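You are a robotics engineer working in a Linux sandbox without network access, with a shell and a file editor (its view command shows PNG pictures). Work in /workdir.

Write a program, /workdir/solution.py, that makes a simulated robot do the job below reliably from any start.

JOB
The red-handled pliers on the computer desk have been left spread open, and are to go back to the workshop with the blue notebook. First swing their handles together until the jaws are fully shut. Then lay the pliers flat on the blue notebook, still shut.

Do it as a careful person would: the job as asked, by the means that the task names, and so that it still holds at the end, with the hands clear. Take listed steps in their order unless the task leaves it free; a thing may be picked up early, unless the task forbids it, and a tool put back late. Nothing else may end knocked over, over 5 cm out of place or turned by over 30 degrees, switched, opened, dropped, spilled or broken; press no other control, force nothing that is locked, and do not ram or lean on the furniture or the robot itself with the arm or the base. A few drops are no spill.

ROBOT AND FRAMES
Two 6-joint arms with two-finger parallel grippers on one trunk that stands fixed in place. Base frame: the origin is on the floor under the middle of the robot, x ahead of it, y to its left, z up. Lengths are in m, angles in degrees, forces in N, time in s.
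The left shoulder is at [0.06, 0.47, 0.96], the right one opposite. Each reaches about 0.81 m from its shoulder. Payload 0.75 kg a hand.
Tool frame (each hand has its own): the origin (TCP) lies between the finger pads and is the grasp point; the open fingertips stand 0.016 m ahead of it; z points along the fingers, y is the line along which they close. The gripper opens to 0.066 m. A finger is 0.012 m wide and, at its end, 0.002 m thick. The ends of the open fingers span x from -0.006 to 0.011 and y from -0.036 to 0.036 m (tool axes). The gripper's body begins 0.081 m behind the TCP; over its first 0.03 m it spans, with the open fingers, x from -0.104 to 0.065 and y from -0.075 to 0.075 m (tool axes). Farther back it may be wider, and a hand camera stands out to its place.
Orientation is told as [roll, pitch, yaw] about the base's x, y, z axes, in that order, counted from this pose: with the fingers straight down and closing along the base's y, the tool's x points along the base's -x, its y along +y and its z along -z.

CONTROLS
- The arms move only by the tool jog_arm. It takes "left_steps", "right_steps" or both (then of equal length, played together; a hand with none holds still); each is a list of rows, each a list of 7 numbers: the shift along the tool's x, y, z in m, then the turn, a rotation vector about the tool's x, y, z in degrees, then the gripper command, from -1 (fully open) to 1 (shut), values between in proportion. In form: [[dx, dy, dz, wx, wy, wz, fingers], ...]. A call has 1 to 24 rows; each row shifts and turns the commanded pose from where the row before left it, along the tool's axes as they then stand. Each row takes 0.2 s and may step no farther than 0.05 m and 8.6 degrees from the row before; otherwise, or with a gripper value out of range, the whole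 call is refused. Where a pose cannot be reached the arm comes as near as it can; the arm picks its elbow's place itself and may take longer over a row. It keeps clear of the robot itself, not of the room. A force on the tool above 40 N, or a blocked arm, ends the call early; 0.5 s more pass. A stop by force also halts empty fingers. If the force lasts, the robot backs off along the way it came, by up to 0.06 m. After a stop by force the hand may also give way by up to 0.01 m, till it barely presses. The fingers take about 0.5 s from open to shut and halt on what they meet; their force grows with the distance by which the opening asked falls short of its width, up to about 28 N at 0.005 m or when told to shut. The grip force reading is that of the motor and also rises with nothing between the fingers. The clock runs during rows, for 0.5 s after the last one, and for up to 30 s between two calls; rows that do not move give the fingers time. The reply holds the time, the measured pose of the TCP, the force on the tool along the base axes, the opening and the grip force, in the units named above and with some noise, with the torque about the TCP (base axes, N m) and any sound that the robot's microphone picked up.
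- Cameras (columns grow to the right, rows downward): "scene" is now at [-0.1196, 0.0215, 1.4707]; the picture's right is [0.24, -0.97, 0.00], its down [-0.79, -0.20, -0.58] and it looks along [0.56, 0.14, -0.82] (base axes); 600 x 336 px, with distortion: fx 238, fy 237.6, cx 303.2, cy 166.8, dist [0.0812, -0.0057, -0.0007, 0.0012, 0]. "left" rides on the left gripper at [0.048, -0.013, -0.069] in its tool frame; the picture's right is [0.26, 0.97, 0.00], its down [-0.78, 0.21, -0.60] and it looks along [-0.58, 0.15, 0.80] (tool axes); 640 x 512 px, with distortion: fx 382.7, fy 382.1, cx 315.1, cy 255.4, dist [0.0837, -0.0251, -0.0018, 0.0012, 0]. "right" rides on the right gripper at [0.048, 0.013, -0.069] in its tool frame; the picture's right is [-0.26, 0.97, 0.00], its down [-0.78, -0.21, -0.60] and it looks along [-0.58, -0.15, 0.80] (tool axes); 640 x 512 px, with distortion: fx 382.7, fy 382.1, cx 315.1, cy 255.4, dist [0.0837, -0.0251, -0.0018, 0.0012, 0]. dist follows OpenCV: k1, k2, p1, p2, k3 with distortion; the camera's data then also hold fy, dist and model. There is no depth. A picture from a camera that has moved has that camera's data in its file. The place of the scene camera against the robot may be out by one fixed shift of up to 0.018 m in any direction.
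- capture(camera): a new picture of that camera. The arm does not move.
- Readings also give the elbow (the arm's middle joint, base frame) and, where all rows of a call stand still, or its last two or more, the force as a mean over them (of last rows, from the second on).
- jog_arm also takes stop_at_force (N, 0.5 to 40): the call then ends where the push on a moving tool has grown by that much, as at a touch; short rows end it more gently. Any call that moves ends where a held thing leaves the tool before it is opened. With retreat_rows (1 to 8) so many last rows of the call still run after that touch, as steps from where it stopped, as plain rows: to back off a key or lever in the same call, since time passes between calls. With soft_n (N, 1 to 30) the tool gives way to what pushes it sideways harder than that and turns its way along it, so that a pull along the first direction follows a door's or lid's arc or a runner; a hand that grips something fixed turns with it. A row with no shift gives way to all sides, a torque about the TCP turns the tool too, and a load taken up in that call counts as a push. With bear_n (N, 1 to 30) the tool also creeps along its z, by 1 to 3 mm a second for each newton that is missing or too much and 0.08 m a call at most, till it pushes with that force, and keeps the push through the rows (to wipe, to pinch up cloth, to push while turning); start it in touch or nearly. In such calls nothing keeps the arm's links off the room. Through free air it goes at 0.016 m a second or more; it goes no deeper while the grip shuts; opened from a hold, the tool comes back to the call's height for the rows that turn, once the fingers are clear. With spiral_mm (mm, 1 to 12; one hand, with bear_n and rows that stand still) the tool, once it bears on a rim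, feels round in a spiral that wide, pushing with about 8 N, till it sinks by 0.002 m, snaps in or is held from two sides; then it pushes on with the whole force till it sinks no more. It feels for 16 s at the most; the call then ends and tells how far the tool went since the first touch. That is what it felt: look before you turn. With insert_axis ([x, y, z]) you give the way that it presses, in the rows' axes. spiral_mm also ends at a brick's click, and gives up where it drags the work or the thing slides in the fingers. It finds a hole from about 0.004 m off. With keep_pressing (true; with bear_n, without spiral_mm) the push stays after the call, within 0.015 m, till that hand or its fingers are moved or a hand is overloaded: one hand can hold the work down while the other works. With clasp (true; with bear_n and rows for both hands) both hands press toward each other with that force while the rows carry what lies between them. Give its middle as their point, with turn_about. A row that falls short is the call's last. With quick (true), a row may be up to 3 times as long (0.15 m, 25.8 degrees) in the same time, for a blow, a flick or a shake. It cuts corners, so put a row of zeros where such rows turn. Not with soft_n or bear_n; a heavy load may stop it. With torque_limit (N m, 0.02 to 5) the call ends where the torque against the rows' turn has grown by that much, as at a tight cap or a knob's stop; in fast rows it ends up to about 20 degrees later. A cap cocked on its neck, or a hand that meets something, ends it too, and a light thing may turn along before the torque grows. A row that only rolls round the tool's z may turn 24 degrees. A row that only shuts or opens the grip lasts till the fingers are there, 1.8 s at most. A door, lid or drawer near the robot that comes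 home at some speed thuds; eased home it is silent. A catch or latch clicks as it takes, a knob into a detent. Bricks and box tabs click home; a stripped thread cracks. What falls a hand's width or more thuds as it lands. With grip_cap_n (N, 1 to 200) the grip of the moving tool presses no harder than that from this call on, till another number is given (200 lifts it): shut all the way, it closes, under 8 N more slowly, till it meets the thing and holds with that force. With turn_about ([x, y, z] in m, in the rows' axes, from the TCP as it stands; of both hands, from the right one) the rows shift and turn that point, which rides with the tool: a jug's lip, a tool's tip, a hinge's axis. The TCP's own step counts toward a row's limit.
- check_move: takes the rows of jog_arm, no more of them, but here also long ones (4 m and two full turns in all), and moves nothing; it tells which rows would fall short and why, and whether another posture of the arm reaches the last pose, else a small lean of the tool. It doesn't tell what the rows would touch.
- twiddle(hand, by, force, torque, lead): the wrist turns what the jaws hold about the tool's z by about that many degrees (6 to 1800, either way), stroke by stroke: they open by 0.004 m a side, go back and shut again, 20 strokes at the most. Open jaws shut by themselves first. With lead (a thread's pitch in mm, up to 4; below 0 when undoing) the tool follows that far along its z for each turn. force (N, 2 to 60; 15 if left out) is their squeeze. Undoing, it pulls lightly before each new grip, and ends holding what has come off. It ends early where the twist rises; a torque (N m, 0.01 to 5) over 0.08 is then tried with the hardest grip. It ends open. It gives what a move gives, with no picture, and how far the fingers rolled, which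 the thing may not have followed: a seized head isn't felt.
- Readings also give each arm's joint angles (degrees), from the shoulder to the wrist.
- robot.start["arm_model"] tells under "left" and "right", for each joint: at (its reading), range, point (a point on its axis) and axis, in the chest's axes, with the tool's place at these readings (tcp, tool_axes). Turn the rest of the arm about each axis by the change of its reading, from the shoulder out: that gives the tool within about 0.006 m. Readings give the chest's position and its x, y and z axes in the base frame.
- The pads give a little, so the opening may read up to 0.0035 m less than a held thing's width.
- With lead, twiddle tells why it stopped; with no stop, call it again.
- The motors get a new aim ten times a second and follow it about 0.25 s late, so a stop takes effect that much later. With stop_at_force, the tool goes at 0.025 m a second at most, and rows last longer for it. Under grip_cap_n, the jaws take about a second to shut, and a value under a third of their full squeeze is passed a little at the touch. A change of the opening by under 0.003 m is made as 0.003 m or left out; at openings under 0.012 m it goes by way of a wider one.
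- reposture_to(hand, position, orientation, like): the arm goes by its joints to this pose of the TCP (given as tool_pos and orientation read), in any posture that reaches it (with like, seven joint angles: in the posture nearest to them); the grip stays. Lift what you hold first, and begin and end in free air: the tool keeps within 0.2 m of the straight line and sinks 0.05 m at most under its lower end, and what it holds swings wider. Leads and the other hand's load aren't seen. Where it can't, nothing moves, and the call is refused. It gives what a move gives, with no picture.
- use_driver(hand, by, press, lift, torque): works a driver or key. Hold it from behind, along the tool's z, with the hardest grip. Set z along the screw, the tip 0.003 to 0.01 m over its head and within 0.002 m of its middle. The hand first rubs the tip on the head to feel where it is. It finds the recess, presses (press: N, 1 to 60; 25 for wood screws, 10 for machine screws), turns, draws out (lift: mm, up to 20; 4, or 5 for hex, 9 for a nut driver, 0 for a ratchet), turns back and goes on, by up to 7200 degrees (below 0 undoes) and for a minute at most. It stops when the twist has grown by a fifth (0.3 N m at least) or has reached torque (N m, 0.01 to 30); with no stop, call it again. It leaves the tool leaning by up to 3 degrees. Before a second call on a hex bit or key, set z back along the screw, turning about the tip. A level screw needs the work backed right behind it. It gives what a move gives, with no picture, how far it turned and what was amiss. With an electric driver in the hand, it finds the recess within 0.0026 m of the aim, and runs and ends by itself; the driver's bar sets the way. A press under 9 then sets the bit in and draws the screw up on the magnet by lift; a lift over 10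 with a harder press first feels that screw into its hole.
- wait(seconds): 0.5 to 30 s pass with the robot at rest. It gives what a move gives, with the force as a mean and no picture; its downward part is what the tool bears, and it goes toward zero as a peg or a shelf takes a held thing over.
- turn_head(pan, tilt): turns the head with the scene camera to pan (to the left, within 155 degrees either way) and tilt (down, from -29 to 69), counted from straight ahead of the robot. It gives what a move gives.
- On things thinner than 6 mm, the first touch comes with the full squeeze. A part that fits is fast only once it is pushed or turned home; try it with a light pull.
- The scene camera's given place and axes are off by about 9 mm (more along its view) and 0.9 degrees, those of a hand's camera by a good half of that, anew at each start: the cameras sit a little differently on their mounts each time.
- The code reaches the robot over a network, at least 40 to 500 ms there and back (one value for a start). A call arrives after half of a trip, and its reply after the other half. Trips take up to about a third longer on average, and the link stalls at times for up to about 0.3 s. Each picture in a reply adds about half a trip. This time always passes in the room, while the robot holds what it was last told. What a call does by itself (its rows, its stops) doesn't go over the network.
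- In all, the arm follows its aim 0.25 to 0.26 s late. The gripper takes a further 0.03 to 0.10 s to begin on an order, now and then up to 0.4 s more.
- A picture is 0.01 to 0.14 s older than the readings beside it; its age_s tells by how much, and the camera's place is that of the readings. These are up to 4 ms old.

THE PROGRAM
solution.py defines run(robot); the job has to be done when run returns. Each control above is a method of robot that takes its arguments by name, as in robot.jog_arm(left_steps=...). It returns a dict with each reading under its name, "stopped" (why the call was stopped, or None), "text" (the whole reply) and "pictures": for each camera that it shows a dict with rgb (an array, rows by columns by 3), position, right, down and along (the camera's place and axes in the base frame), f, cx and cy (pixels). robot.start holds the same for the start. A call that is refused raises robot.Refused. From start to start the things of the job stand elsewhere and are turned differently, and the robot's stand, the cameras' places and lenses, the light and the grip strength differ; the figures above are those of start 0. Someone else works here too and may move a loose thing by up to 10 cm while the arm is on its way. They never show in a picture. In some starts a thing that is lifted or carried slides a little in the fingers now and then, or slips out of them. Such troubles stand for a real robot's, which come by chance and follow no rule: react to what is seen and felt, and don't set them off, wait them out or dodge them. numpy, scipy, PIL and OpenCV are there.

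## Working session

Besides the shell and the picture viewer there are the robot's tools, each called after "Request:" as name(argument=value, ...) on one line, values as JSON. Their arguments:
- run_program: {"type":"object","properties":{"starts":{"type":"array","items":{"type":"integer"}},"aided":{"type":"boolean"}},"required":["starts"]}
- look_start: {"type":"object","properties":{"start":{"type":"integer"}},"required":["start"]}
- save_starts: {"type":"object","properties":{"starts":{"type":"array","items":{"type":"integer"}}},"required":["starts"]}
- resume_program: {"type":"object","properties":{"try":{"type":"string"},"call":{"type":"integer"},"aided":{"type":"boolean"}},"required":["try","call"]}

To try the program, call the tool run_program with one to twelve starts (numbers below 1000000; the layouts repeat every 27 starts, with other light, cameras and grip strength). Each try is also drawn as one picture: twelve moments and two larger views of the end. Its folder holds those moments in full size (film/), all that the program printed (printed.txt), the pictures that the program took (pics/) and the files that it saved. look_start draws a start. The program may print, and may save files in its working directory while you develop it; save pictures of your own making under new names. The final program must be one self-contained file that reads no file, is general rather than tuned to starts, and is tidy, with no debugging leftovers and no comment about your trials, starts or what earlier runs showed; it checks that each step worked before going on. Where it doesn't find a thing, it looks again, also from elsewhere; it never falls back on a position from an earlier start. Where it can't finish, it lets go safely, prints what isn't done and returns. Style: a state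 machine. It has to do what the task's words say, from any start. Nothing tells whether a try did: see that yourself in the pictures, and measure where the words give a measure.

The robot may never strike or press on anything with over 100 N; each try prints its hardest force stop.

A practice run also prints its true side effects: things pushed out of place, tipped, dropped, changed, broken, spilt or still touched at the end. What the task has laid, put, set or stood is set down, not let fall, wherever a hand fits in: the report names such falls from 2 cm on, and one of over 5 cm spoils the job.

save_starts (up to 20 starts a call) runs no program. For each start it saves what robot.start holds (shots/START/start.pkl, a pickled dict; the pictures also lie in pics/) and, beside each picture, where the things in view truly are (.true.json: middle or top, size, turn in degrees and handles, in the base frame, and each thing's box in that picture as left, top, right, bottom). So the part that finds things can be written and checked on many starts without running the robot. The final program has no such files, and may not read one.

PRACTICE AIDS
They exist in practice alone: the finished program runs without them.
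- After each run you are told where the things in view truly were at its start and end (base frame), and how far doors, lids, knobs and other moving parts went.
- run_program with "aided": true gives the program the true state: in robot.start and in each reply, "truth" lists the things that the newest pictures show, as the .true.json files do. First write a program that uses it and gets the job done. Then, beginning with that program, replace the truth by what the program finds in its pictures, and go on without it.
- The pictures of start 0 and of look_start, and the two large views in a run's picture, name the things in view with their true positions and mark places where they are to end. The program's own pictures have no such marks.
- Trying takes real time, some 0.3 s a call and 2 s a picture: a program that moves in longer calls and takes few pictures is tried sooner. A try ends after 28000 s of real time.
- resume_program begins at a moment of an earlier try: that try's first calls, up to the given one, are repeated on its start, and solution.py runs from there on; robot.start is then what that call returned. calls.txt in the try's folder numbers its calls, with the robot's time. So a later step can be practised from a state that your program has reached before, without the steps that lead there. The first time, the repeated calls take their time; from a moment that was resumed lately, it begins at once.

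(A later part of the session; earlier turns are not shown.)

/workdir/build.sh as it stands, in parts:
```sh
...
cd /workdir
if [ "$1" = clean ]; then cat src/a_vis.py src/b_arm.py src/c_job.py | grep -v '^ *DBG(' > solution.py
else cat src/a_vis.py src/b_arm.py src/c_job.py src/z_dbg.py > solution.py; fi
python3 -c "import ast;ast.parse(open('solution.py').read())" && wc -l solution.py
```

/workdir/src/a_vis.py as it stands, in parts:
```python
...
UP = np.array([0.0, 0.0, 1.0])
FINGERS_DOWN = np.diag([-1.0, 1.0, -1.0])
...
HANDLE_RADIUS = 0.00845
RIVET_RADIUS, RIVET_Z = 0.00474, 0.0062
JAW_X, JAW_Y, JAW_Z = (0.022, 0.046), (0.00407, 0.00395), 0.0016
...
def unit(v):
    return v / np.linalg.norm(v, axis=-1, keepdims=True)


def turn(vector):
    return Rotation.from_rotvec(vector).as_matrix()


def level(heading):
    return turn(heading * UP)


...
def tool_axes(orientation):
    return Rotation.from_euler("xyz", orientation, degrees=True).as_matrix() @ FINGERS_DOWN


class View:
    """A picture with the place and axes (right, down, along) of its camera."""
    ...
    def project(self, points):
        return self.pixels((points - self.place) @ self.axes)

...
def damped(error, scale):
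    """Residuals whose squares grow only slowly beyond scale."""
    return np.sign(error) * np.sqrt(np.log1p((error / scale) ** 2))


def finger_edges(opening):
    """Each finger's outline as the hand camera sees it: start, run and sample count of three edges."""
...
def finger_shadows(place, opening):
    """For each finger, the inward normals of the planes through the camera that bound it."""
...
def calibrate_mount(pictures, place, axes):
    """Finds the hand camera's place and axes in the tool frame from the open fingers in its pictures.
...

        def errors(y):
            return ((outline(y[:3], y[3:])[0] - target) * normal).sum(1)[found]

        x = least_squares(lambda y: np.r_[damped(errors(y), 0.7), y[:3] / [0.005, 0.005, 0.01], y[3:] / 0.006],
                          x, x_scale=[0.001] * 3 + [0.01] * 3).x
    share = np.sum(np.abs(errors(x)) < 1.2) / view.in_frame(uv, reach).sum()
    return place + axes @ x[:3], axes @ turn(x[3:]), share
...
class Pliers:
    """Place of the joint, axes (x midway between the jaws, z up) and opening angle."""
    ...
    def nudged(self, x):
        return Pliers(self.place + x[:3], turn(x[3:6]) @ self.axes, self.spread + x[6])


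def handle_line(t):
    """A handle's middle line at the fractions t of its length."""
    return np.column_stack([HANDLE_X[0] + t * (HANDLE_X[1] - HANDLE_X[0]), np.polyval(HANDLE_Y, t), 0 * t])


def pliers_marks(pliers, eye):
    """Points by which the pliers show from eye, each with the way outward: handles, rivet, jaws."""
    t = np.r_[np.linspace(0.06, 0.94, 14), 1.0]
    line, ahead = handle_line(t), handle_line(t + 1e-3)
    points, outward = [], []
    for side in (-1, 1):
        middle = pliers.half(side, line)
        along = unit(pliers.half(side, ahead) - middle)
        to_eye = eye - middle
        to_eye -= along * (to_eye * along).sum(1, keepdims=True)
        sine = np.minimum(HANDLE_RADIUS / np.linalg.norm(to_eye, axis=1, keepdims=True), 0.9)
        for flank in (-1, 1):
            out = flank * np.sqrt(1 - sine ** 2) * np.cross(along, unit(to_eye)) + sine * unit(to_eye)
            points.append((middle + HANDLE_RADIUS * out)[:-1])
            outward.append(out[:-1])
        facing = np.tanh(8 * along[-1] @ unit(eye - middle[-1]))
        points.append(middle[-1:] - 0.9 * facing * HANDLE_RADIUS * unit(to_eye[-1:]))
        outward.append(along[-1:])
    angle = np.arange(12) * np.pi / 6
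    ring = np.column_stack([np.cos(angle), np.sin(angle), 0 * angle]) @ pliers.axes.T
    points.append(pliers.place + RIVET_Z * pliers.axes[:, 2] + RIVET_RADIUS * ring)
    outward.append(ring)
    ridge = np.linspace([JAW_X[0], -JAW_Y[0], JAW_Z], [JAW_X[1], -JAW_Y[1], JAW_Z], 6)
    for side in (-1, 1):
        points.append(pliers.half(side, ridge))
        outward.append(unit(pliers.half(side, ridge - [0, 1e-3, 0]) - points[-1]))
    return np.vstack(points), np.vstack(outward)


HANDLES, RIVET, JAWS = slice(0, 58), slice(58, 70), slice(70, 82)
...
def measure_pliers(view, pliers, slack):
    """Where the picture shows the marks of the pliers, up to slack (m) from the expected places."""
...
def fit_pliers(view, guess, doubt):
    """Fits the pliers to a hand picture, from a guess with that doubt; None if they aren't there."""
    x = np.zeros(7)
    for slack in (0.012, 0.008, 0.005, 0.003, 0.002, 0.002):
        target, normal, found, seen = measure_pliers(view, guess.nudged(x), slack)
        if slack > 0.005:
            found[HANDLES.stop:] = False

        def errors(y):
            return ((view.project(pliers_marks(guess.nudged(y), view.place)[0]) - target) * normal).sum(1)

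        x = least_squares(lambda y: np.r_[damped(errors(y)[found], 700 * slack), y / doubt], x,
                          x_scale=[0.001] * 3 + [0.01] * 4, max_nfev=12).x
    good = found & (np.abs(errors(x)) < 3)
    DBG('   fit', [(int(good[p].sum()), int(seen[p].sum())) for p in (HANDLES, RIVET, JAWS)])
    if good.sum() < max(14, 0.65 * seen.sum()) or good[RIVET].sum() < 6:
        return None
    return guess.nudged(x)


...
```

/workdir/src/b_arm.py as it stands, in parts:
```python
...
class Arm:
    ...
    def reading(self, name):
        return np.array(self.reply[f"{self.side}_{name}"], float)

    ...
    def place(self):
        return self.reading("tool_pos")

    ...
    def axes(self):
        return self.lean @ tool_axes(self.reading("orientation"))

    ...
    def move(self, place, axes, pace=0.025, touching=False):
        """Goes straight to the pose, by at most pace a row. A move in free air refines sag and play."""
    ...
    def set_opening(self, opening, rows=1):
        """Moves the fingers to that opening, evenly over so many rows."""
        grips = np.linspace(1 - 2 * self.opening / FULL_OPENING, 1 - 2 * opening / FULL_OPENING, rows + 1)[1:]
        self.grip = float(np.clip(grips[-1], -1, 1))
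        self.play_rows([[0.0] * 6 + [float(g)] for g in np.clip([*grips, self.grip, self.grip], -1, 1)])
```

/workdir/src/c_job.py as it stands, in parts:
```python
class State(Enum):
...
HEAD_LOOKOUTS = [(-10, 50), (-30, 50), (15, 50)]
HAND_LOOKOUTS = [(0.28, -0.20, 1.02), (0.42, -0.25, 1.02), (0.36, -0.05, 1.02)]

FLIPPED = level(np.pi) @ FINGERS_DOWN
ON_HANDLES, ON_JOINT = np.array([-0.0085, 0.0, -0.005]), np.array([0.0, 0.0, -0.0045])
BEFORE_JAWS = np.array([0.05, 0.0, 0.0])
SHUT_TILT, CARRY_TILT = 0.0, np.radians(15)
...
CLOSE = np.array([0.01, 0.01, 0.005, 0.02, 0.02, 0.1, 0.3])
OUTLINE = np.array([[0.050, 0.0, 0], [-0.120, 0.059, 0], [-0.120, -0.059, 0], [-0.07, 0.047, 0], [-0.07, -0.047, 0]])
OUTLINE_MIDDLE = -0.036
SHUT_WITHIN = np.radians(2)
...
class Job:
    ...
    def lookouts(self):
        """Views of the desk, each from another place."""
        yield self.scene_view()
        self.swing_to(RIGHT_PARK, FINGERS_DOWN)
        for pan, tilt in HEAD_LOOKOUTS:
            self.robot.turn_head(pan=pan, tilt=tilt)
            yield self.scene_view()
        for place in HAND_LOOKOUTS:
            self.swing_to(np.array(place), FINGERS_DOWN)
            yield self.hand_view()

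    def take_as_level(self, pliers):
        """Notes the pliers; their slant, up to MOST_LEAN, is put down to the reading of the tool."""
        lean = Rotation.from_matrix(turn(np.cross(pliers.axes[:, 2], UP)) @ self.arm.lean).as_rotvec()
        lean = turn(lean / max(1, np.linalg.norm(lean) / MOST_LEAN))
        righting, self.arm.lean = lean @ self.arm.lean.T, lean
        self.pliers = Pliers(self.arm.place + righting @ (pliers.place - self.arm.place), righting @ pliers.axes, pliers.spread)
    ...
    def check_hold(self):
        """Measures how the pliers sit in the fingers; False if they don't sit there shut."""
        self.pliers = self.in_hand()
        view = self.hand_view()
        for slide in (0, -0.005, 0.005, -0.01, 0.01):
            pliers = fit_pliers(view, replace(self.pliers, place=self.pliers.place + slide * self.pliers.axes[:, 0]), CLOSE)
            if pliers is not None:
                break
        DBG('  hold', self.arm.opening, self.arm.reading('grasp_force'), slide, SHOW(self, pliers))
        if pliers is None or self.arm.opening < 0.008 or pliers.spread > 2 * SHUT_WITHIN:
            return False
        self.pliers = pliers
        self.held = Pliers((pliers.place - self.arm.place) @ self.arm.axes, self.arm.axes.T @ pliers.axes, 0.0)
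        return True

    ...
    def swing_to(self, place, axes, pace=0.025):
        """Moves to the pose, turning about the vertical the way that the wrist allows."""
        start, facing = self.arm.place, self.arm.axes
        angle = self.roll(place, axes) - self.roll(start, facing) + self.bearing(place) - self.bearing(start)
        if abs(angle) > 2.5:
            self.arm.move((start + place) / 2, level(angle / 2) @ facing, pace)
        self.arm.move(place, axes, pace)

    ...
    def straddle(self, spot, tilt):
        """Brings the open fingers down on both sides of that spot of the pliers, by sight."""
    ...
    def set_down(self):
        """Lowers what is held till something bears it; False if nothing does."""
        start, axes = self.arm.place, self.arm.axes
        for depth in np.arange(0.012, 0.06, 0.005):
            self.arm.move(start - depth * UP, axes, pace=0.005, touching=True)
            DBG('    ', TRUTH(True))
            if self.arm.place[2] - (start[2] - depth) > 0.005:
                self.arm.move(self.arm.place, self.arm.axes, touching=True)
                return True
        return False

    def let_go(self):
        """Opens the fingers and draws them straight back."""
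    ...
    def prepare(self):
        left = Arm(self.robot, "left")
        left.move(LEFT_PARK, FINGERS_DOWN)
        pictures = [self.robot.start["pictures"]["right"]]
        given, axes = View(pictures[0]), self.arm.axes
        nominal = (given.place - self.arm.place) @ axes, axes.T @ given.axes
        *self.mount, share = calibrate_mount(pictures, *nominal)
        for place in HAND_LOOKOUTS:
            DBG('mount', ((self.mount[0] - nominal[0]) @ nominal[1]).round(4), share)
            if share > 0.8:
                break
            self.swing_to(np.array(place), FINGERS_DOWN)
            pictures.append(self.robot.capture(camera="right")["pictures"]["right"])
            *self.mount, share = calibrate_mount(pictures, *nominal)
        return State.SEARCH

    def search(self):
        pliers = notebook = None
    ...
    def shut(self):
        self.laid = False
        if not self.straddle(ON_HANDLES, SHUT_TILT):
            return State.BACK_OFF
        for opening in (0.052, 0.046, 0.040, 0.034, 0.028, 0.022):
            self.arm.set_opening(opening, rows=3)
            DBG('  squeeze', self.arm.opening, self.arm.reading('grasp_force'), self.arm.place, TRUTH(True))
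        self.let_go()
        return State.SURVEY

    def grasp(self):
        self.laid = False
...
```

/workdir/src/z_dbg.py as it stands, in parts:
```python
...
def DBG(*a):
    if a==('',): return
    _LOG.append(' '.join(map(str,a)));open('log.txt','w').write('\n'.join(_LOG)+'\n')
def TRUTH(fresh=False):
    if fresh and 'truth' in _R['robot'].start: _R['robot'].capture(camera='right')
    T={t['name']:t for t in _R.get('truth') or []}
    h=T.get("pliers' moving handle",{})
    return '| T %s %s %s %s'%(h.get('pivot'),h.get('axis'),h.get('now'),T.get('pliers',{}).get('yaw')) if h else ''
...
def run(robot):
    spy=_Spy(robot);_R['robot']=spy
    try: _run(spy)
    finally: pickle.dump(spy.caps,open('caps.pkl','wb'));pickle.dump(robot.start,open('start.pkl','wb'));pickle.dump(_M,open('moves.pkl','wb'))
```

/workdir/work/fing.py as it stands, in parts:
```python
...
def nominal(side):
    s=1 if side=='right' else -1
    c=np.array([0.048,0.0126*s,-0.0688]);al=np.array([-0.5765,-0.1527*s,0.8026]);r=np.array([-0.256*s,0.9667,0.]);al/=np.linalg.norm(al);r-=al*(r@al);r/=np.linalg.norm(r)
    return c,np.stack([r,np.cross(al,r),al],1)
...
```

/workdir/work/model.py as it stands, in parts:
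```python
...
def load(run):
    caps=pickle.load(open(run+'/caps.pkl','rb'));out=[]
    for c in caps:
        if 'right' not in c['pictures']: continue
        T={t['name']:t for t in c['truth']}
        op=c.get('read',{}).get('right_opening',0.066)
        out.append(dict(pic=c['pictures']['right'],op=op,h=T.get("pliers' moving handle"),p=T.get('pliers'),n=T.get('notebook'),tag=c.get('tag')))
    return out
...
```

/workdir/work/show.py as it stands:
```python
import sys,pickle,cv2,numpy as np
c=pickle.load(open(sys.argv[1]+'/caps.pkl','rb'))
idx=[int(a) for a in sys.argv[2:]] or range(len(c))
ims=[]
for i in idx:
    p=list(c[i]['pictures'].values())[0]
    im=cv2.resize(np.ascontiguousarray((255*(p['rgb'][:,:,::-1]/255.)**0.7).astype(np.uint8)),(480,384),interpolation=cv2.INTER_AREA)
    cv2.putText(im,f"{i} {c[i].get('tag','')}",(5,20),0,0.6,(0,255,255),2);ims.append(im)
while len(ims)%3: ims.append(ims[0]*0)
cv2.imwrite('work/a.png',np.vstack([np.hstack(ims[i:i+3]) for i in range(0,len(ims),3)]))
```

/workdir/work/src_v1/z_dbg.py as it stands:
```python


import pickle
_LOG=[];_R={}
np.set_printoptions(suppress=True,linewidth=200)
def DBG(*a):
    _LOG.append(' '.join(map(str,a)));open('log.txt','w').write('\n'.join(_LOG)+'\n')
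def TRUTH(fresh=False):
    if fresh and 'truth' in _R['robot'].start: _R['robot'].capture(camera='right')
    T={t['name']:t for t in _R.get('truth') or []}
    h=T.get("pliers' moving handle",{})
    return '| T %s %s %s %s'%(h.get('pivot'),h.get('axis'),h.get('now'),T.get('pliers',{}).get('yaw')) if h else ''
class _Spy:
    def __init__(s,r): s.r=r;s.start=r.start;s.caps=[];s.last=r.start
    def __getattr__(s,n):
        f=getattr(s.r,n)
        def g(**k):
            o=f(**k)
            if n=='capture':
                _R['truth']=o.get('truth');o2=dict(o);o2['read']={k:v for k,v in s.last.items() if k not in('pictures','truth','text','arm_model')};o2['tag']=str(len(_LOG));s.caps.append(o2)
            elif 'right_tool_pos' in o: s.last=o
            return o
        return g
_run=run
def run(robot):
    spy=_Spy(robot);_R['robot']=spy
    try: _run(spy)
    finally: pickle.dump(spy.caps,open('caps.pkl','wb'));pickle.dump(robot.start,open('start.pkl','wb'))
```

```bash
cd /workdir && grep -v "fit \[" runs/009_start12/log.txt | cut -c1-190
```

```text
State.PREPARE 0.0
   move [0.3  0.25 1.07] off [-3.8  2.   5.9] [-1.3 -0.6 -0. ]
mount [-0.0135  0.0061 -0.0208] 0.6666666666666666
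   move [ 0.28 -0.2   1.02] off [-2.3 -0.3  0.1] [ 0.2 -0.1  0.2]
mount [ 0.0001 -0.0013  0.014 ] 0.7638888888888888
   move [ 0.42 -0.25  1.02] off [0.4 1.8 2. ] [ 0.4 -0.2  0.2]
mount [ 0.0009 -0.0017  0.0155] 0.9722222222222222
State.SEARCH 9.9
  scene [ 0.35  -0.139  0.762] 105.00000000000001 0.98
  notebook [ 0.548 -0.181  0.762] 90.0 0.847 None
State.SURVEY 9.9
   move [ 0.338 -0.094  0.898] off [ 2.4  0.1 -1.3] [-0.6 -0.3 -0.2]
  survey 0.96 [ 0.3717 -0.1347  0.7632] h104.0 z[-0.036  0.03 ] s24.9 tool[-46.5  19.7 134. ] lean[0. 0. 0.] | T [0.36, -0.128, 0.764] [0.02, -0.03, 1.0] 24.9 90.0
  match [ 0.009  0.003 -0.   ] 0.98 100.0
State.SHUT 14.3
   move [ 0.364 -0.118  0.817] off [ 0.2 -1.1  1.6] [ 0.1  0.  -0.1]
  track [ 0.3625 -0.1283  0.7609] h105.0 z[ 0.005 -0.008] s24.6 tool[-9.2 -3.4 57.7] lean[1.7 2.1 0. ] | T [0.36, -0.128, 0.764] [0.02, -0.03, 1.0] 24.9 90.0
   move [ 0.366 -0.14   0.794] off [-0.7 -1.5 -0.5] [-0.   0.1 -0.3]
  track [ 0.3609 -0.1277  0.7609] h105.4 z[0.008 0.006] s24.2 tool[14.2 -0.5 32.6] lean[ 1.3  1.8 -0. ] | T [0.36, -0.128, 0.764] [0.02, -0.03, 1.0] 24.9 90.0
   move [ 0.364 -0.139  0.772] off [-0.1 -2.2 -1.2] [-0.2  0.2  0. ]
   move [ 0.364 -0.139  0.772] off [2.1 0.1 0.5] [ 0.1 -0.3 -0.1]
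   move [ 0.364 -0.139  0.772] off [-0.6  0.1 -0.2] [ 0. -0.  0.]
  track [ 0.3599 -0.1269  0.7603] h105.6 z[ 0.005 -0.004] s24.2 tool[12.2 -0.5 11.4] lean[1.6 1.3 0. ] | T [0.36, -0.128, 0.764] [0.02, -0.03, 1.0] 24.9 90.0
  residual [ 0.6  0.4 -0.5]
  squeeze 0.052 0.1 [ 0.3636 -0.1385  0.7719] | T [0.36, -0.129, 0.764] [0.02, -0.03, 1.0] 24.8 90.0
  squeeze 0.0446 1.0 [ 0.3633 -0.1382  0.7722] | T [0.36, -0.13, 0.764] [0.02, -0.03, 1.0] 19.0 93.0
  squeeze 0.0392 0.9 [ 0.3631 -0.1379  0.7725] | T [0.361, -0.132, 0.764] [0.02, -0.03, 1.0] 15.9 94.0
  squeeze 0.034 0.5 [ 0.3636 -0.1383  0.7726] | T [0.362, -0.134, 0.764] [0.02, -0.02, 1.0] 12.0 95.0
  squeeze 0.0262 0.2 [ 0.3635 -0.1381  0.7728] | T [0.362, -0.138, 0.762] [0.0, -0.01, 1.0] 10.4 96.0
  squeeze 0.0232 6.1 [ 0.3634 -0.138   0.7729] | T [0.362, -0.139, 0.762] [0.0, -0.01, 1.0] 8.5 96.0
   move [ 0.363 -0.138  0.813] off [-1.7 -0.4  2. ] [-0.   0.1 -0.2]
State.SURVEY 42.5
   move [ 0.347 -0.082  0.896] off [-0.5  0.3 -2.8] [-0.2  0.1  0.4]
  survey 0.99 [ 0.3708 -0.1415  0.7604] h102.1 z[-0.035  0.028] s8.3 tool[-63.9   6.8 133.2] lean[1.4 1.  0. ] | T [0.361, -0.138, 0.762] [0.0, -0.01, 1.0] 8.5 97.0
State.SHUT 44.6
   move [ 0.363 -0.125  0.814] off [0.9 2.2 3.3] [ 0.5 -0.4 -0. ]
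  track [ 0.3632 -0.1367  0.7593] h103.4 z[ 0.002 -0.007] s8.2 tool[-14.2  -4.4  58. ] lean[ 3.   3.1 -0. ] | T [0.361, -0.138, 0.762] [0.0, -0.01, 1.0] 8.5 97.0
   move [ 0.366 -0.148  0.792] off [0.9 0.5 0.8] [ 0.  -0.   0.2]
  track [ 0.3621 -0.1364  0.76  ] h103.8 z[ 0.015 -0.   ] s7.7 tool[12.1 -2.  33.1] lean[ 2.6  3.  -0. ] | T [0.361, -0.138, 0.762] [0.0, -0.01, 1.0] 8.5 97.0
   move [ 0.365 -0.148  0.771] off [ 0.9 -1.   0. ] [-0.  -0.1 -0.3]
  track [ 0.3614 -0.1364  0.7593] h104.1 z[-0.001  0.006] s7.7 tool[12.9 -1.9 11.7] lean[2.6 2.1 0. ] | T [0.361, -0.138, 0.762] [0.0, -0.01, 1.0] 8.5 97.0
  residual [ 1.5  1.8 -0.6]
  squeeze 0.052 0.0 [ 0.3663 -0.1484  0.7711] | T [0.361, -0.138, 0.762] [0.0, -0.01, 1.0] 8.5 97.0
  squeeze 0.046 0.0 [ 0.3664 -0.1484  0.7712] | T [0.361, -0.138, 0.762] [0.0, -0.01, 1.0] 8.5 97.0
  squeeze 0.0412 0.1 [ 0.3663 -0.1481  0.7712] | T [0.364, -0.139, 0.762] [0.0, 0.0, 1.0] 3.8 98.0
  squeeze 0.0352 5.8 [ 0.3661 -0.1482  0.7713] | T [0.364, -0.14, 0.762] [0.0, -0.01, 1.0] -0.0 99.0
  squeeze 0.0288 4.4 [ 0.3659 -0.1479  0.7715] | T [0.364, -0.144, 0.762] [0.0, 0.0, 1.0] -0.0 102.0
STOPPED stopped in row 5 (right hand): the held thing left the tool; the commanded pose is now the measured one
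State.BACK_OFF 63.9
   move [ 0.366 -0.148  0.812] off [-2.  -0.9 -2.3] [-0.2  0.3  0.1]
State.SURVEY 70.0
   move [ 0.35  -0.091  0.895] off [-0.7 -0.3 -3.2] [-0.4  0.2  0.2]
  survey 1.0 [ 0.3723 -0.148   0.7577] h101.0 z[-0.016  0.009] s-0.0 tool[-59.9   8.9 134.8] lean[2.9 2.1 0. ] | T [0.365, -0.148, 0.762] [0.0, 0.0, 1.0] -0.0 100.0
State.GRASP 72.4
   move [ 0.363 -0.11   0.812] off [ 0.6 -1.2 -0.3] [ 0.2  0.2 -0.2]
  track [ 0.3706 -0.1459  0.7603] h102.0 z[-0.012 -0.01 ] s0.0 tool[-21.5   0.6  58.8] lean[3.4 3.1 0. ] | T [0.365, -0.148, 0.762] [0.0, 0.0, 1.0] -0.0 100.0
   move [ 0.369 -0.14   0.794] off [ 0.3 -0.2 -1.2] [-0.1 -0.1  0.1]
  track [ 0.369  -0.1455  0.7618] h102.3 z[ 0.003 -0.006] s-0.1 tool[ 2.6 -1.1 31. ] lean[ 2.8  3.7 -0. ] | T [0.365, -0.148, 0.762] [0.0, 0.0, 1.0] -0.0 100.0
   move [ 0.369 -0.144  0.774] off [-0.9 -0.8 -1.3] [-0.1  0.  -0. ]
  track [ 0.3684 -0.145   0.762 ] h102.6 z[ 0.007 -0.005] s-0.4 tool[2.8 0.5 9.9] lean[ 2.5  3.6 -0. ] | T [0.365, -0.148, 0.762] [0.0, 0.0, 1.0] -0.0 100.0
  residual [ 1.3 -0.6  1.5]
  hold 0.0218 23.7 0 [ 0.3689 -0.1508  0.7589] h101.8 z[-0.007  0.013] s2.1 tool[-2.7 -1.4 15.7] lean[ 2.2  3.2 -0. ] | T [0.365, -0.149, 0.763] [0.0, -0.01, 1.0] -0.0 98.0
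State.LIFT 83.6
STOPPED stopped in row 5 (right hand): the held thing left the tool; the commanded pose is now the measured one
State.BACK_OFF 86.1
   move [ 0.367 -0.131  0.844] off [-1.1 -1.4 -2.7] [-0.4  0.3  0.1]
State.SURVEY 92.0
   move [ 0.36  -0.101  0.899] off [-0.6  3.   1.5] [ 0.2 -0.3  0.1]
  survey 1.0 [ 0.3688 -0.1509  0.7588] h98.9 z[0.    0.017] s-0.1 tool[-52.4  -2.2 142.6] lean[ 2.2  3.2 -0. ] | T [0.364, -0.15, 0.762] [0.0, 0.0, 1.0] 0.0 98.0
State.GRASP 94.0
   move [ 0.363 -0.111  0.813] off [-1.5 -2.1 -4.2] [-0.4  0.4  0.2]
  track [ 0.3697 -0.1476  0.7608] h99.9 z[-0.01  -0.008] s0.1 tool[-21.4   3.2  55.7] lean[ 3.2  3.2 -0. ] | T [0.364, -0.15, 0.762] [0.0, 0.0, 1.0] 0.0 98.0
   move [ 0.368 -0.141  0.794] off [ 2.5 -2.2  0.3] [-0.1 -0.1 -0.1]
   move [ 0.368 -0.141  0.794] off [-0.2  0.7  0.3] [ 0.  -0.3 -0.1]
  track [ 0.3684 -0.1463  0.7624] h100.3 z[ 0.001 -0.009] s-0.4 tool[ 2.6 -0.7 32.4] lean[ 2.7  3.8 -0. ] | T [0.364, -0.15, 0.762] [0.0, 0.0, 1.0] 0.0 98.0
   move [ 0.368 -0.145  0.774] off [-1.1 -0.4 -2.3] [-0.1  0.5  0.2]
   move [ 0.368 -0.145  0.774] off [ 0.1 -0.6  0.1] [-0.2  0.  -0.1]
  track [ 0.3678 -0.1466  0.7623] h100.5 z[ 0.006 -0.001] s-0.4 tool[ 2.6 -0.6 11.8] lean[ 2.2  3.7 -0.1] | T [0.364, -0.15, 0.762] [0.0, 0.0, 1.0] 0.0 98.0
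  residual [ 0.6  0.5 -0.3]
  hold 0.0216 23.7 0 [ 0.3688 -0.1535  0.7586] h100.1 z[-0.004  0.015] s2.2 tool[-3.5 -1.5 17.7] lean[ 2.1  3.4 -0.1] | T [0.365, -0.151, 0.763] [0.0, -0.01, 1.0] 0.1 96.0
State.LIFT 108.8
   move [ 0.369 -0.145  0.805] off [-0.7  0.8 -1.7] [ 0.1  0.1 -0.1]
  hold 0.0216 24.3 0 [ 0.368  -0.1536  0.7861] h100.2 z[-0.006  0.017] s2.8 tool[-4.2 -1.6 18.7] lean[ 2.1  3.4 -0.1] | T [0.364, -0.15, 0.791] [0.0, -0.01, 1.0] 0.1 97.0
State.CARRY 111.3
  plan [ 0.557 -0.214  0.789] 270.0 0.018 0.07
   move [ 0.429 -0.17   0.804] off [-0.5 -1.3  1.3] [-0.1 -0.1 -0.5]
   move [ 0.49  -0.195  0.805] off [0.7 1.3 0.3] [ 0.2 -0.   0.5]
   move [ 0.556 -0.223  0.806] off [ 1.  -0.2  3.3] [ 0.1 -0.1  0.3]
  hold 0.0216 23.4 0 [ 0.5566 -0.2144  0.7914] h-90.2 z[0.035 0.019] s1.9 tool[-3.8 -0.  19.2] lean[ 2.1  3.4 -0.1] | T [0.56, -0.224, 0.802] [-0.04, 0.03, 1.0] -0.0 -92.0
  notebook [ 0.557 -0.178  0.762] 90.0 0.648 (array([ 0.557, -0.178,  0.762]), 0.648)
State.LAY_DOWN 121.7
   move [ 0.557 -0.223  0.797] off [1.4 1.1 0.7] [ 0.3 -0.3 -0.1]
     | T [0.561, -0.223, 0.791] [-0.04, 0.03, 1.0] -0.0 -92.0
   move [ 0.557 -0.223  0.792] off [1.3 0.1 1. ] [ 0.1 -0.6 -0.1]
     | T [0.562, -0.224, 0.786] [-0.05, 0.03, 1.0] -0.0 -92.0
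   move [ 0.557 -0.223  0.787] off [-0.4  0.2 -1.1] [ 0.1 -0.   0.1]
     | T [0.56, -0.224, 0.779] [-0.04, 0.04, 1.0] -0.0 -92.0
   move [ 0.557 -0.223  0.782] off [0.5 0.3 1.5] [ 0.1 -0.2  0. ]
     | T [0.561, -0.224, 0.777] [-0.04, 0.03, 1.0] -0.0 -92.0
   move [ 0.557 -0.223  0.777] off [2.2 0.9 2.3] [ 0.4 -0.6 -0.2]
     | T [0.563, -0.223, 0.772] [-0.03, -0.01, 1.0] 0.1 -92.0
   move [ 0.557 -0.223  0.772] off [2.5 1.3 6.6] [ 0.4 -0.7 -0.1]
     | T [0.563, -0.223, 0.772] [-0.03, -0.02, 1.0] 0.1 -92.0
   move [ 0.559 -0.222  0.779] off [0.5 0.2 0. ] [ 0.1 -0.2 -0.1]
   move [ 0.559 -0.231  0.817] off [-0.2  1.7 -2.2] [ 0.1 -0.1 -0. ]
State.SURVEY 141.1
   move [ 0.562 -0.258  0.898] off [-0.7 -0.2  1.7] [ 0.  -0.1  0.4]
  survey 0.98 [ 0.5613 -0.2246  0.7652] h-91.6 z[0.034 0.028] s0.0 tool[-35.2  -2.1 133.8] lean[ 2.1  3.4 -0.1] | T [0.564, -0.223, 0.772] [0.0, 0.0, 1.0] 0.0 -92.0
  notebook [ 0.557 -0.176  0.757] 90.0 0.624 None
  margin 0.0062
```

```bash
cd /workdir && for s in 5 0; do echo == $s; grep -E "squeeze|residual|hold|margin|plan|notebook|match|State" runs/009_start$s/log.txt | cut -c1-190; done
```

```text
== 5
State.PREPARE 0.0
State.SEARCH 0.0
  notebook [ 0.626 -0.151  0.762] 90.0 0.854 None
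State.SURVEY 0.0
  match [-0.012  0.027 -0.   ] 0.99 105.00000000000001
State.SHUT 7.7
  residual [ 2.2  0.5 -0. ]
  squeeze 0.052 0.2 [ 0.4114 -0.088   0.7732] | T [0.41, -0.079, 0.764] [0.02, -0.03, 1.0] 10.8 96.0
  squeeze 0.0461 0.0 [ 0.4114 -0.0877  0.7718] | T [0.41, -0.079, 0.764] [0.02, -0.03, 1.0] 10.8 96.0
  squeeze 0.0397 0.6 [ 0.4109 -0.0875  0.7722] | T [0.409, -0.079, 0.764] [0.02, -0.02, 1.0] 3.0 101.0
  squeeze 0.0355 0.1 [ 0.4108 -0.0874  0.7727] | T [0.41, -0.084, 0.764] [0.01, -0.02, 1.0] -0.0 103.0
  squeeze 0.0291 0.0 [ 0.411  -0.0887  0.7727] | T [0.411, -0.087, 0.762] [0.0, 0.0, 1.0] -0.0 103.0
  squeeze 0.0216 31.3 [ 0.4107 -0.0883  0.7731] | T [0.411, -0.089, 0.762] [0.0, 0.0, 1.0] -0.0 101.0
State.SURVEY 34.9
State.GRASP 37.3
  residual [-0.2 -0.6  1. ]
  hold 0.0214 33.0 0 [ 0.4109 -0.0915  0.7568] h101.5 z[-0.007 -0.005] s1.7 tool[-3.7 -0.3 18.4] lean[-0.6  1.2  0. ] | T [0.411, -0.089, 0.762] [0.0, -0.01, 1.0] 0.0 100.0
State.LIFT 53.4
  hold 0.0214 32.8 0 [ 0.4111 -0.0904  0.786 ] h101.9 z[-0.009 -0.011] s1.5 tool[-4.1 -0.3 19. ] lean[-0.6  1.2  0. ] | T [0.411, -0.088, 0.792] [0.01, -0.01, 1.0] -0.0 101.0
State.CARRY 56.1
  plan [ 0.596 -0.163  0.787] 260.0 0.016 0.029
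  hold 0.0214 32.5 0 [ 0.5947 -0.1663  0.7911] h-102.9 z[-0.007 -0.002] s-2.2 tool[-1.   0.5 15.4] lean[-0.6  1.2  0. ] | T [0.595, -0.172, 0.794] [-0.01, -0.02, 1.0] -0.0 -101.0
  notebook [ 0.614 -0.124  0.762] 90.0 0.558 (array([ 0.614, -0.124,  0.762]), 0.558)
State.LAY_DOWN 66.6
State.SURVEY 83.8
  notebook [ 0.612 -0.128  0.759] 88.0 0.659 None
  margin 0.0039
== 0
State.PREPARE 0.0
State.SEARCH 0.0
  notebook [ 0.659 -0.166  0.762] 170.0 0.864 None
State.SURVEY 0.0
  match [-0.027 -0.006 -0.   ] 0.98 105.00000000000001
State.SHUT 8.6
  residual [ 1.5 -0.2 -0.1]
  squeeze 0.0516 0.0 [ 0.4106 -0.0906  0.7768] | T [0.41, -0.079, 0.764] [0.02, -0.03, 1.0] 14.7 94.0
  squeeze 0.0442 1.4 [ 0.4105 -0.0901  0.777 ] | T [0.41, -0.079, 0.764] [0.02, -0.02, 1.0] 11.5 95.0
  squeeze 0.04 1.5 [ 0.4112 -0.0904  0.7778] | T [0.411, -0.08, 0.764] [0.02, -0.03, 1.0] 7.0 97.0
  squeeze 0.0342 1.3 [ 0.4111 -0.0902  0.7779] | T [0.411, -0.081, 0.764] [0.01, -0.02, 1.0] -0.0 100.0
  squeeze 0.0292 0.1 [ 0.4112 -0.0901  0.778 ] | T [0.412, -0.088, 0.762] [0.0, 0.0, 1.0] -0.0 101.0
State.BACK_OFF 33.4
State.SURVEY 40.6
State.GRASP 43.1
  residual [ 0.8  0.9 -0.6]
  hold 0.0216 27.3 0 [ 0.4085 -0.0965  0.7582] h101.7 z[-0.011 -0.   ] s1.6 tool[-3.9 -1.1 18. ] lean[-3.7 -3.   0. ] | T [0.412, -0.091, 0.762] [0.0, 0.0, 1.0] -0.0 100.0
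State.LIFT 55.5
  hold 0.0216 27.6 0 [ 0.4079 -0.0983  0.7865] h101.5 z[-0.019  0.008] s1.9 tool[-4.8 -1.2 19.2] lean[-3.7 -3.   0. ] | T [0.412, -0.091, 0.792] [0.0, 0.0, 1.0] -0.0 100.0
State.CARRY 60.2
  plan [ 0.596 -0.167  0.788] 172.0 0.016 0.031
  hold 0.0216 26.8 0 [ 0.5922 -0.1647  0.7926] h171.9 z[ 0.003 -0.007] s1.0 tool[-1.9 -1.1 16. ] lean[-3.7 -3.   0. ] | T [0.589, -0.162, 0.796] [0.04, 0.0, 1.0] -0.0 169.0
  notebook [ 0.626 -0.172  0.762] 170.0 0.559 (array([ 0.632, -0.172,  0.762]), 0.555)
State.LAY_DOWN 66.9
State.SURVEY 87.3
  notebook [ 0.625 -0.164  0.76 ] 174.0 0.675 None
  margin 0.0161
```

```bash
cd /workdir && python3 - <<'EOF'
import pickle
c=pickle.load(open('runs/009_start12/caps.pkl','rb'))
print([(i,list(x['pictures'])[0][0],x['read']['time']) for i,x in enumerate(c)])
EOF
python3 work/show.py runs/009_start12 7 10 13 27 28 29 33 34 35
```

```text
[(0, 'r', 6.7), (1, 'r', 9.9), (2, 's', 9.9), (3, 'r', 14.3), (4, 's', 14.3), (5, 'r', 17.1), (6, 'r', 19.2), (7, 'r', 25.1), (8, 'r', 27.3), (9, 'r', 29.2), (10, 'r', 31.2), (11, 'r', 32.9), (12, 'r', 34.8), (13, 'r', 36.7), (14, 'r', 44.6), (15, 'r', 47.2), (16, 'r', 49.3), (17, 'r', 51.7), (18, 'r', 53.7), (19, 'r', 55.3), (20, 'r', 57.7), (21, 'r', 59.5), (22, 'r', 61.3), (23, 'r', 72.4), (24, 'r', 74.9), (25, 'r', 77.1), (26, 'r', 79.4), (27, 'r', 83.6), (28, 'r', 94.0), (29, 'r', 96.5), (30, 'r', 100.2), (31, 'r', 104.2), (32, 'r', 108.8), (33, 'r', 111.3), (34, 'r', 121.7), (35, 's', 121.7), (36, 'r', 124.3), (37, 'r', 126.2), (38, 'r', 128.0), (39, 'r', 129.7), (40, 'r', 131.6), (41, 'r', 133.5), (42, 'r', 143.2)]
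```

View /workdir/work/a.png

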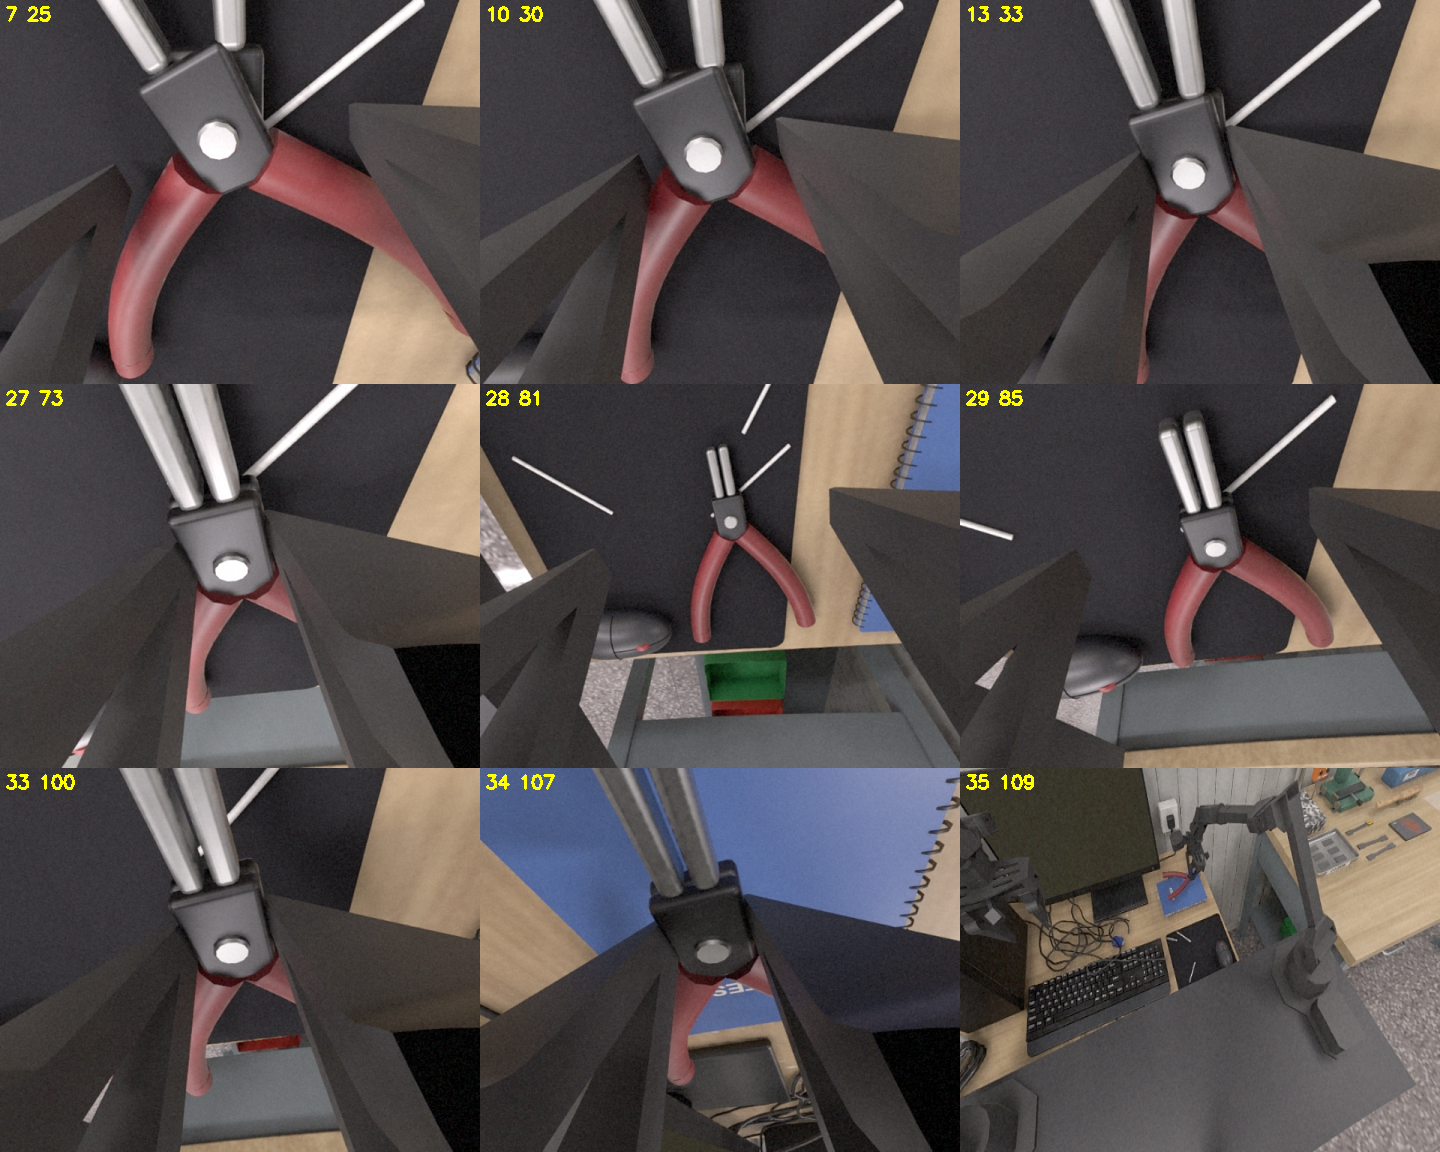

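```bash
cd /workdir && cat > work/rp.py <<'EOF'
"""replay helpers"""
import sys,pickle,cv2,numpy as np
src=''.join(open('/workdir/src/'+f).read() for f in('a_vis.py','b_arm.py','c_job.py'))
import types
S=types.ModuleType('S');sys.modules['S']=S
S.DBG=lambda *a:None
S._M=[];S._R={}
exec(src,S.__dict__)
np.set_printoptions(suppress=True,linewidth=200,precision=4)
def load(run):
    caps=pickle.load(open(run+'/caps.pkl','rb'));st=pickle.load(open(run+'/start.pkl','rb'))
    return caps,st
def mount(caps,st,idx=()):
    pics=[st['pictures']['right']]+[caps[i]['pictures']['right'] for i in idx]
    g=S.View(pics[0]);ax=S.tool_axes(st['right_orientation'])
    nom=(g.place-st['right_tool_pos'])@ax,ax.T@g.axes
    p,a,sh=S.calibrate_mount(pics,*nom)
    return p,a,sh,nom
def toolview(cap,m):
    """view in the tool frame"""
    return S.View(cap['pictures']['right'],m[0],m[1],S.finger_shadows(m[0],cap['read']['right_opening']))
def overlay(view,pl,slack=0.002,opening=None,scale=2,gamma=0.6):
    im=cv2.resize(np.ascontiguousarray((255*(view.rgb[:,:,::-1]/255.)**gamma).astype(np.uint8)),None,fx=scale,fy=scale)
    P=lambda uv:tuple(int(v) for v in (np.clip(uv,-3000,3000)+0.5)*scale)
    if pl is not None:
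        pts,_=S.pliers_marks(pl,view.place);t,n,f,s=S.measure_pliers(view,pl,slack)
        for uv,tt,ff,ss in zip(view.project(pts),t,f,s):
            cv2.circle(im,P(uv),3,(0,255,0) if ss else (255,0,255),1)
            if ff: cv2.circle(im,P(tt),2,(0,255,255),-1)
    if opening is not None:
        for fg in S.finger_edges(opening):
            for a,r,_ in fg: cv2.line(im,P(view.project(a)),P(view.project(a+r)),(255,255,0),1)
    return im
EOF
cat > work/t4.py <<'EOF'
from rp import *
caps,st=load('../runs/009_start12')
m=mount(caps,st,(0,1));print(m[2])
ims=[]
ax=(S.FLIPPED@S.turn([0,-np.radians(15),0])).T
for i in (31,32,34):
    v=toolview(caps[i],m)
    g=S.Pliers(np.array([0.0026,-0.0006,0.0118]),ax,0.0)
    p=S.fit_pliers(v,g,S.CLOSE)
    print(i,p.place,np.degrees(S.Rotation.from_matrix(p.axes@ax.T).as_rotvec()),np.degrees(p.spread))
    ims.append(overlay(v,p,opening=caps[i]['read']['right_opening'])[:900,330:980])
cv2.imwrite('a.png',np.hstack(ims))
EOF
cd work && python3 t4.py
```

```text
0.9722222222222222
31 [ 0.0026 -0.0006  0.0118] [ 0.1947  0.3098 -0.4072] -0.3643887673835216
32 [-0.0033 -0.0014  0.0173] [-0.0435 -0.7455  0.031 ] 2.1570251109646694
34 [-0.0015  0.0006  0.0157] [-1.9163  1.3319  1.3297] 1.1696822031829772
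```

View /workdir/work/a.png

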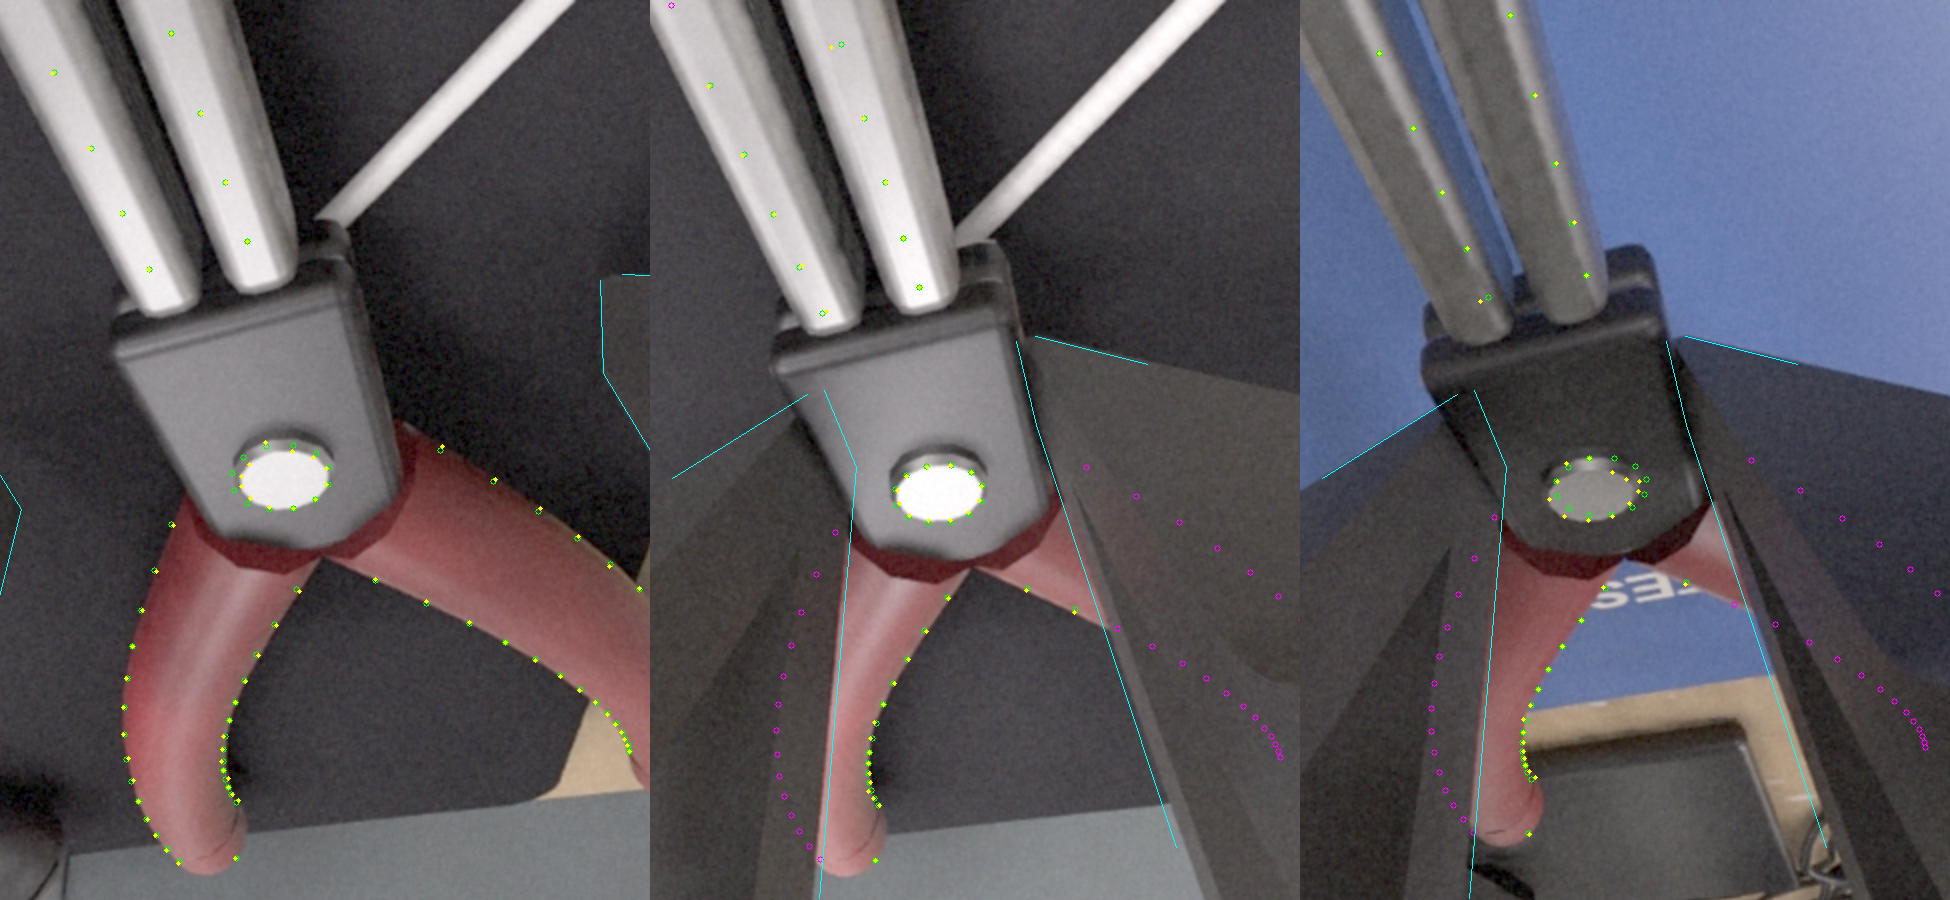

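```bash
cd /workdir && python3 - <<'EOF'
v=open('src/a_vis.py').read()
old=v[v.index("        def errors(y):\n            return ((view.project(pliers_marks"):v.index("        x = least_squares(lambda y: np.r_[damped(errors(y)[found], 700")]
v=v.replace(old,'''        def errors(y):
            error = ((view.project(pliers_marks(guess.nudged(y), view.place)[0]) - target) * normal).sum(1)
            error[RIVET] -= error[RIVET] @ found[RIVET] / (found[RIVET].sum() + 1)    # its size varies with the light
            return error

''')
v=v.replace("RIVET_RADIUS, RIVET_Z = 0.00474, 0.0062","RIVET_RADIUS, RIVET_Z = 0.0045, 0.0062")
v=v.replace('''def pliers_marks(''','''def handle_edge(spread):
    """x and y along the outer edge of the left handle's front half, in the axes of the pliers."""
    t = np.linspace(0, 0.5, 26)
    outward = np.cross(unit(handle_line(t + 1e-3) - handle_line(t)), UP)
    return ((handle_line(t) + HANDLE_RADIUS * outward) @ level(-spread / 2).T).T[:2]


def pliers_marks(''')
open('src/a_vis.py','w').write(v)

c=open('src/c_job.py').read()
c=c.replace("ON_HANDLES, ON_JOINT = np.array([-0.0085, 0.0, -0.005]), np.array([0.0, 0.0, -0.0045])","ON_JOINT = np.array([0.0, 0.0, -0.0045])\nSQUEEZE_WIDTH, FINGER_EDGE = 0.058, 0.0068")
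c=c.replace("OUTLINE = ","HELD = np.array([0.003, 0.003, 0.0006, 0.02, 0.02, 0.03, 0.003])\nOUTLINE = ",1)
c=c.replace("slide * self.pliers.axes[:, 0]), CLOSE)","slide * self.pliers.axes[:, 0]), HELD)")
c=c.replace("if pliers is None or self.arm.opening < 0.008 or pliers.spread > 2 * SHUT_WITHIN:","if pliers is None or self.arm.opening < 0.008:")
old=c[c.index("        if not self.straddle(ON_HANDLES"):c.index("        self.let_go()\n        return State.SURVEY\n\n    def grasp")]
c=c.replace(old,'''        x, y = handle_edge(self.pliers.spread)
        contact = np.interp(SQUEEZE_WIDTH / 2, y, x)
        if not self.straddle(np.array([contact + FINGER_EDGE, 0.0, -0.005]), SHUT_TILT):
            return State.BACK_OFF
        x, y = handle_edge(0.0)
        self.arm.set_opening(2 * np.interp(-contact, -x, y) - 0.008, rows=15)
        DBG('  squeeze', round(contact, 4), self.arm.opening, self.arm.reading('grasp_force'), TRUTH(True))
''')
c=c.replace("            DBG('    ', TRUTH(True))\n","")
c=c.replace("                self.arm.move(self.arm.place, self.arm.axes, touching=True)\n","                self.arm.move(self.arm.place, self.arm.axes, touching=True)\n                DBG('  down', round(start[2] - self.arm.place[2], 4), TRUTH(True))\n")
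old=c[c.index("        *self.mount, share = calibrate_mount(pictures, *nominal)\n        for place"):c.index("        return State.SEARCH\n\n    def search")]
c=c.replace(old,'''        for place in HAND_LOOKOUTS:
            self.swing_to(np.array(place), FINGERS_DOWN)
            pictures.append(self.robot.capture(camera="right")["pictures"]["right"])
            *self.mount, share = calibrate_mount(pictures, *nominal)
            DBG('mount', ((self.mount[0] - nominal[0]) @ nominal[1]).round(4), round(share, 2))
            if share > 0.85:
                break
        DBG(_R.update(mount=self.mount) or '')
''')
c=c.replace("HAND_LOOKOUTS = [(0.28, -0.20, 1.02), (0.42, -0.25, 1.02), (0.36, -0.05, 1.02)]","HAND_LOOKOUTS = [(0.42, -0.25, 1.02), (0.28, -0.20, 1.02), (0.36, -0.05, 1.02)]")
open('src/c_job.py','w').write(c)
d=open('src/z_dbg.py').read()
d=d.replace("pickle.dump(_M,open('moves.pkl','wb'))","pickle.dump(_M,open('moves.pkl','wb'));pickle.dump(_R.get('mount'),open('mount.pkl','wb'))")
open('src/z_dbg.py','w').write(d)
EOF
cd work && sed -i 's/S.CLOSE)/S.CLOSE if i==31 else S.HELD)/' t4.py && python3 t4.py && python3 -c "
from rp import *
for s in (25,15,8,3):
    x,y=S.handle_edge(np.radians(s));c=np.interp(0.029,y,x);x,y=S.handle_edge(0.0);print(s,c,c+0.0068,2*np.interp(-c,-x,y))
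"; python3 - <<'EOF'
from rp import *
for n in (3,7,11,19):
    st=pickle.load(open(f'../shots/{n}/start.pkl','rb'))
    p=st['pictures']['right'];print(n,mount([],st)[2])
EOF
```

```text
0.9722222222222222
31 [ 0.0028 -0.0004  0.011 ] [ 0.3145  0.6854 -0.3602] -0.5205721807493839
32 [ 0.0008 -0.0004  0.0116] [0.7823 1.0171 0.3858] 0.11002377550116468
34 [0.0014 0.0012 0.0118] [-1.8122  2.3338  1.4846] 0.0455987350452789
25 -0.01751160743005556 -0.010711607430055559 0.04103036059972718
15 -0.0218653000681261 -0.015065300068126099 0.0470253365401821
8 -0.025449557924406212 -0.018649557924406212 0.051777541186180706
3 -0.028385055653954803 -0.021585055653954802 0.055554613263775955
3 1.0
7 0.9583333333333334
11 0.8888888888888888
19 0.9861111111111112
```

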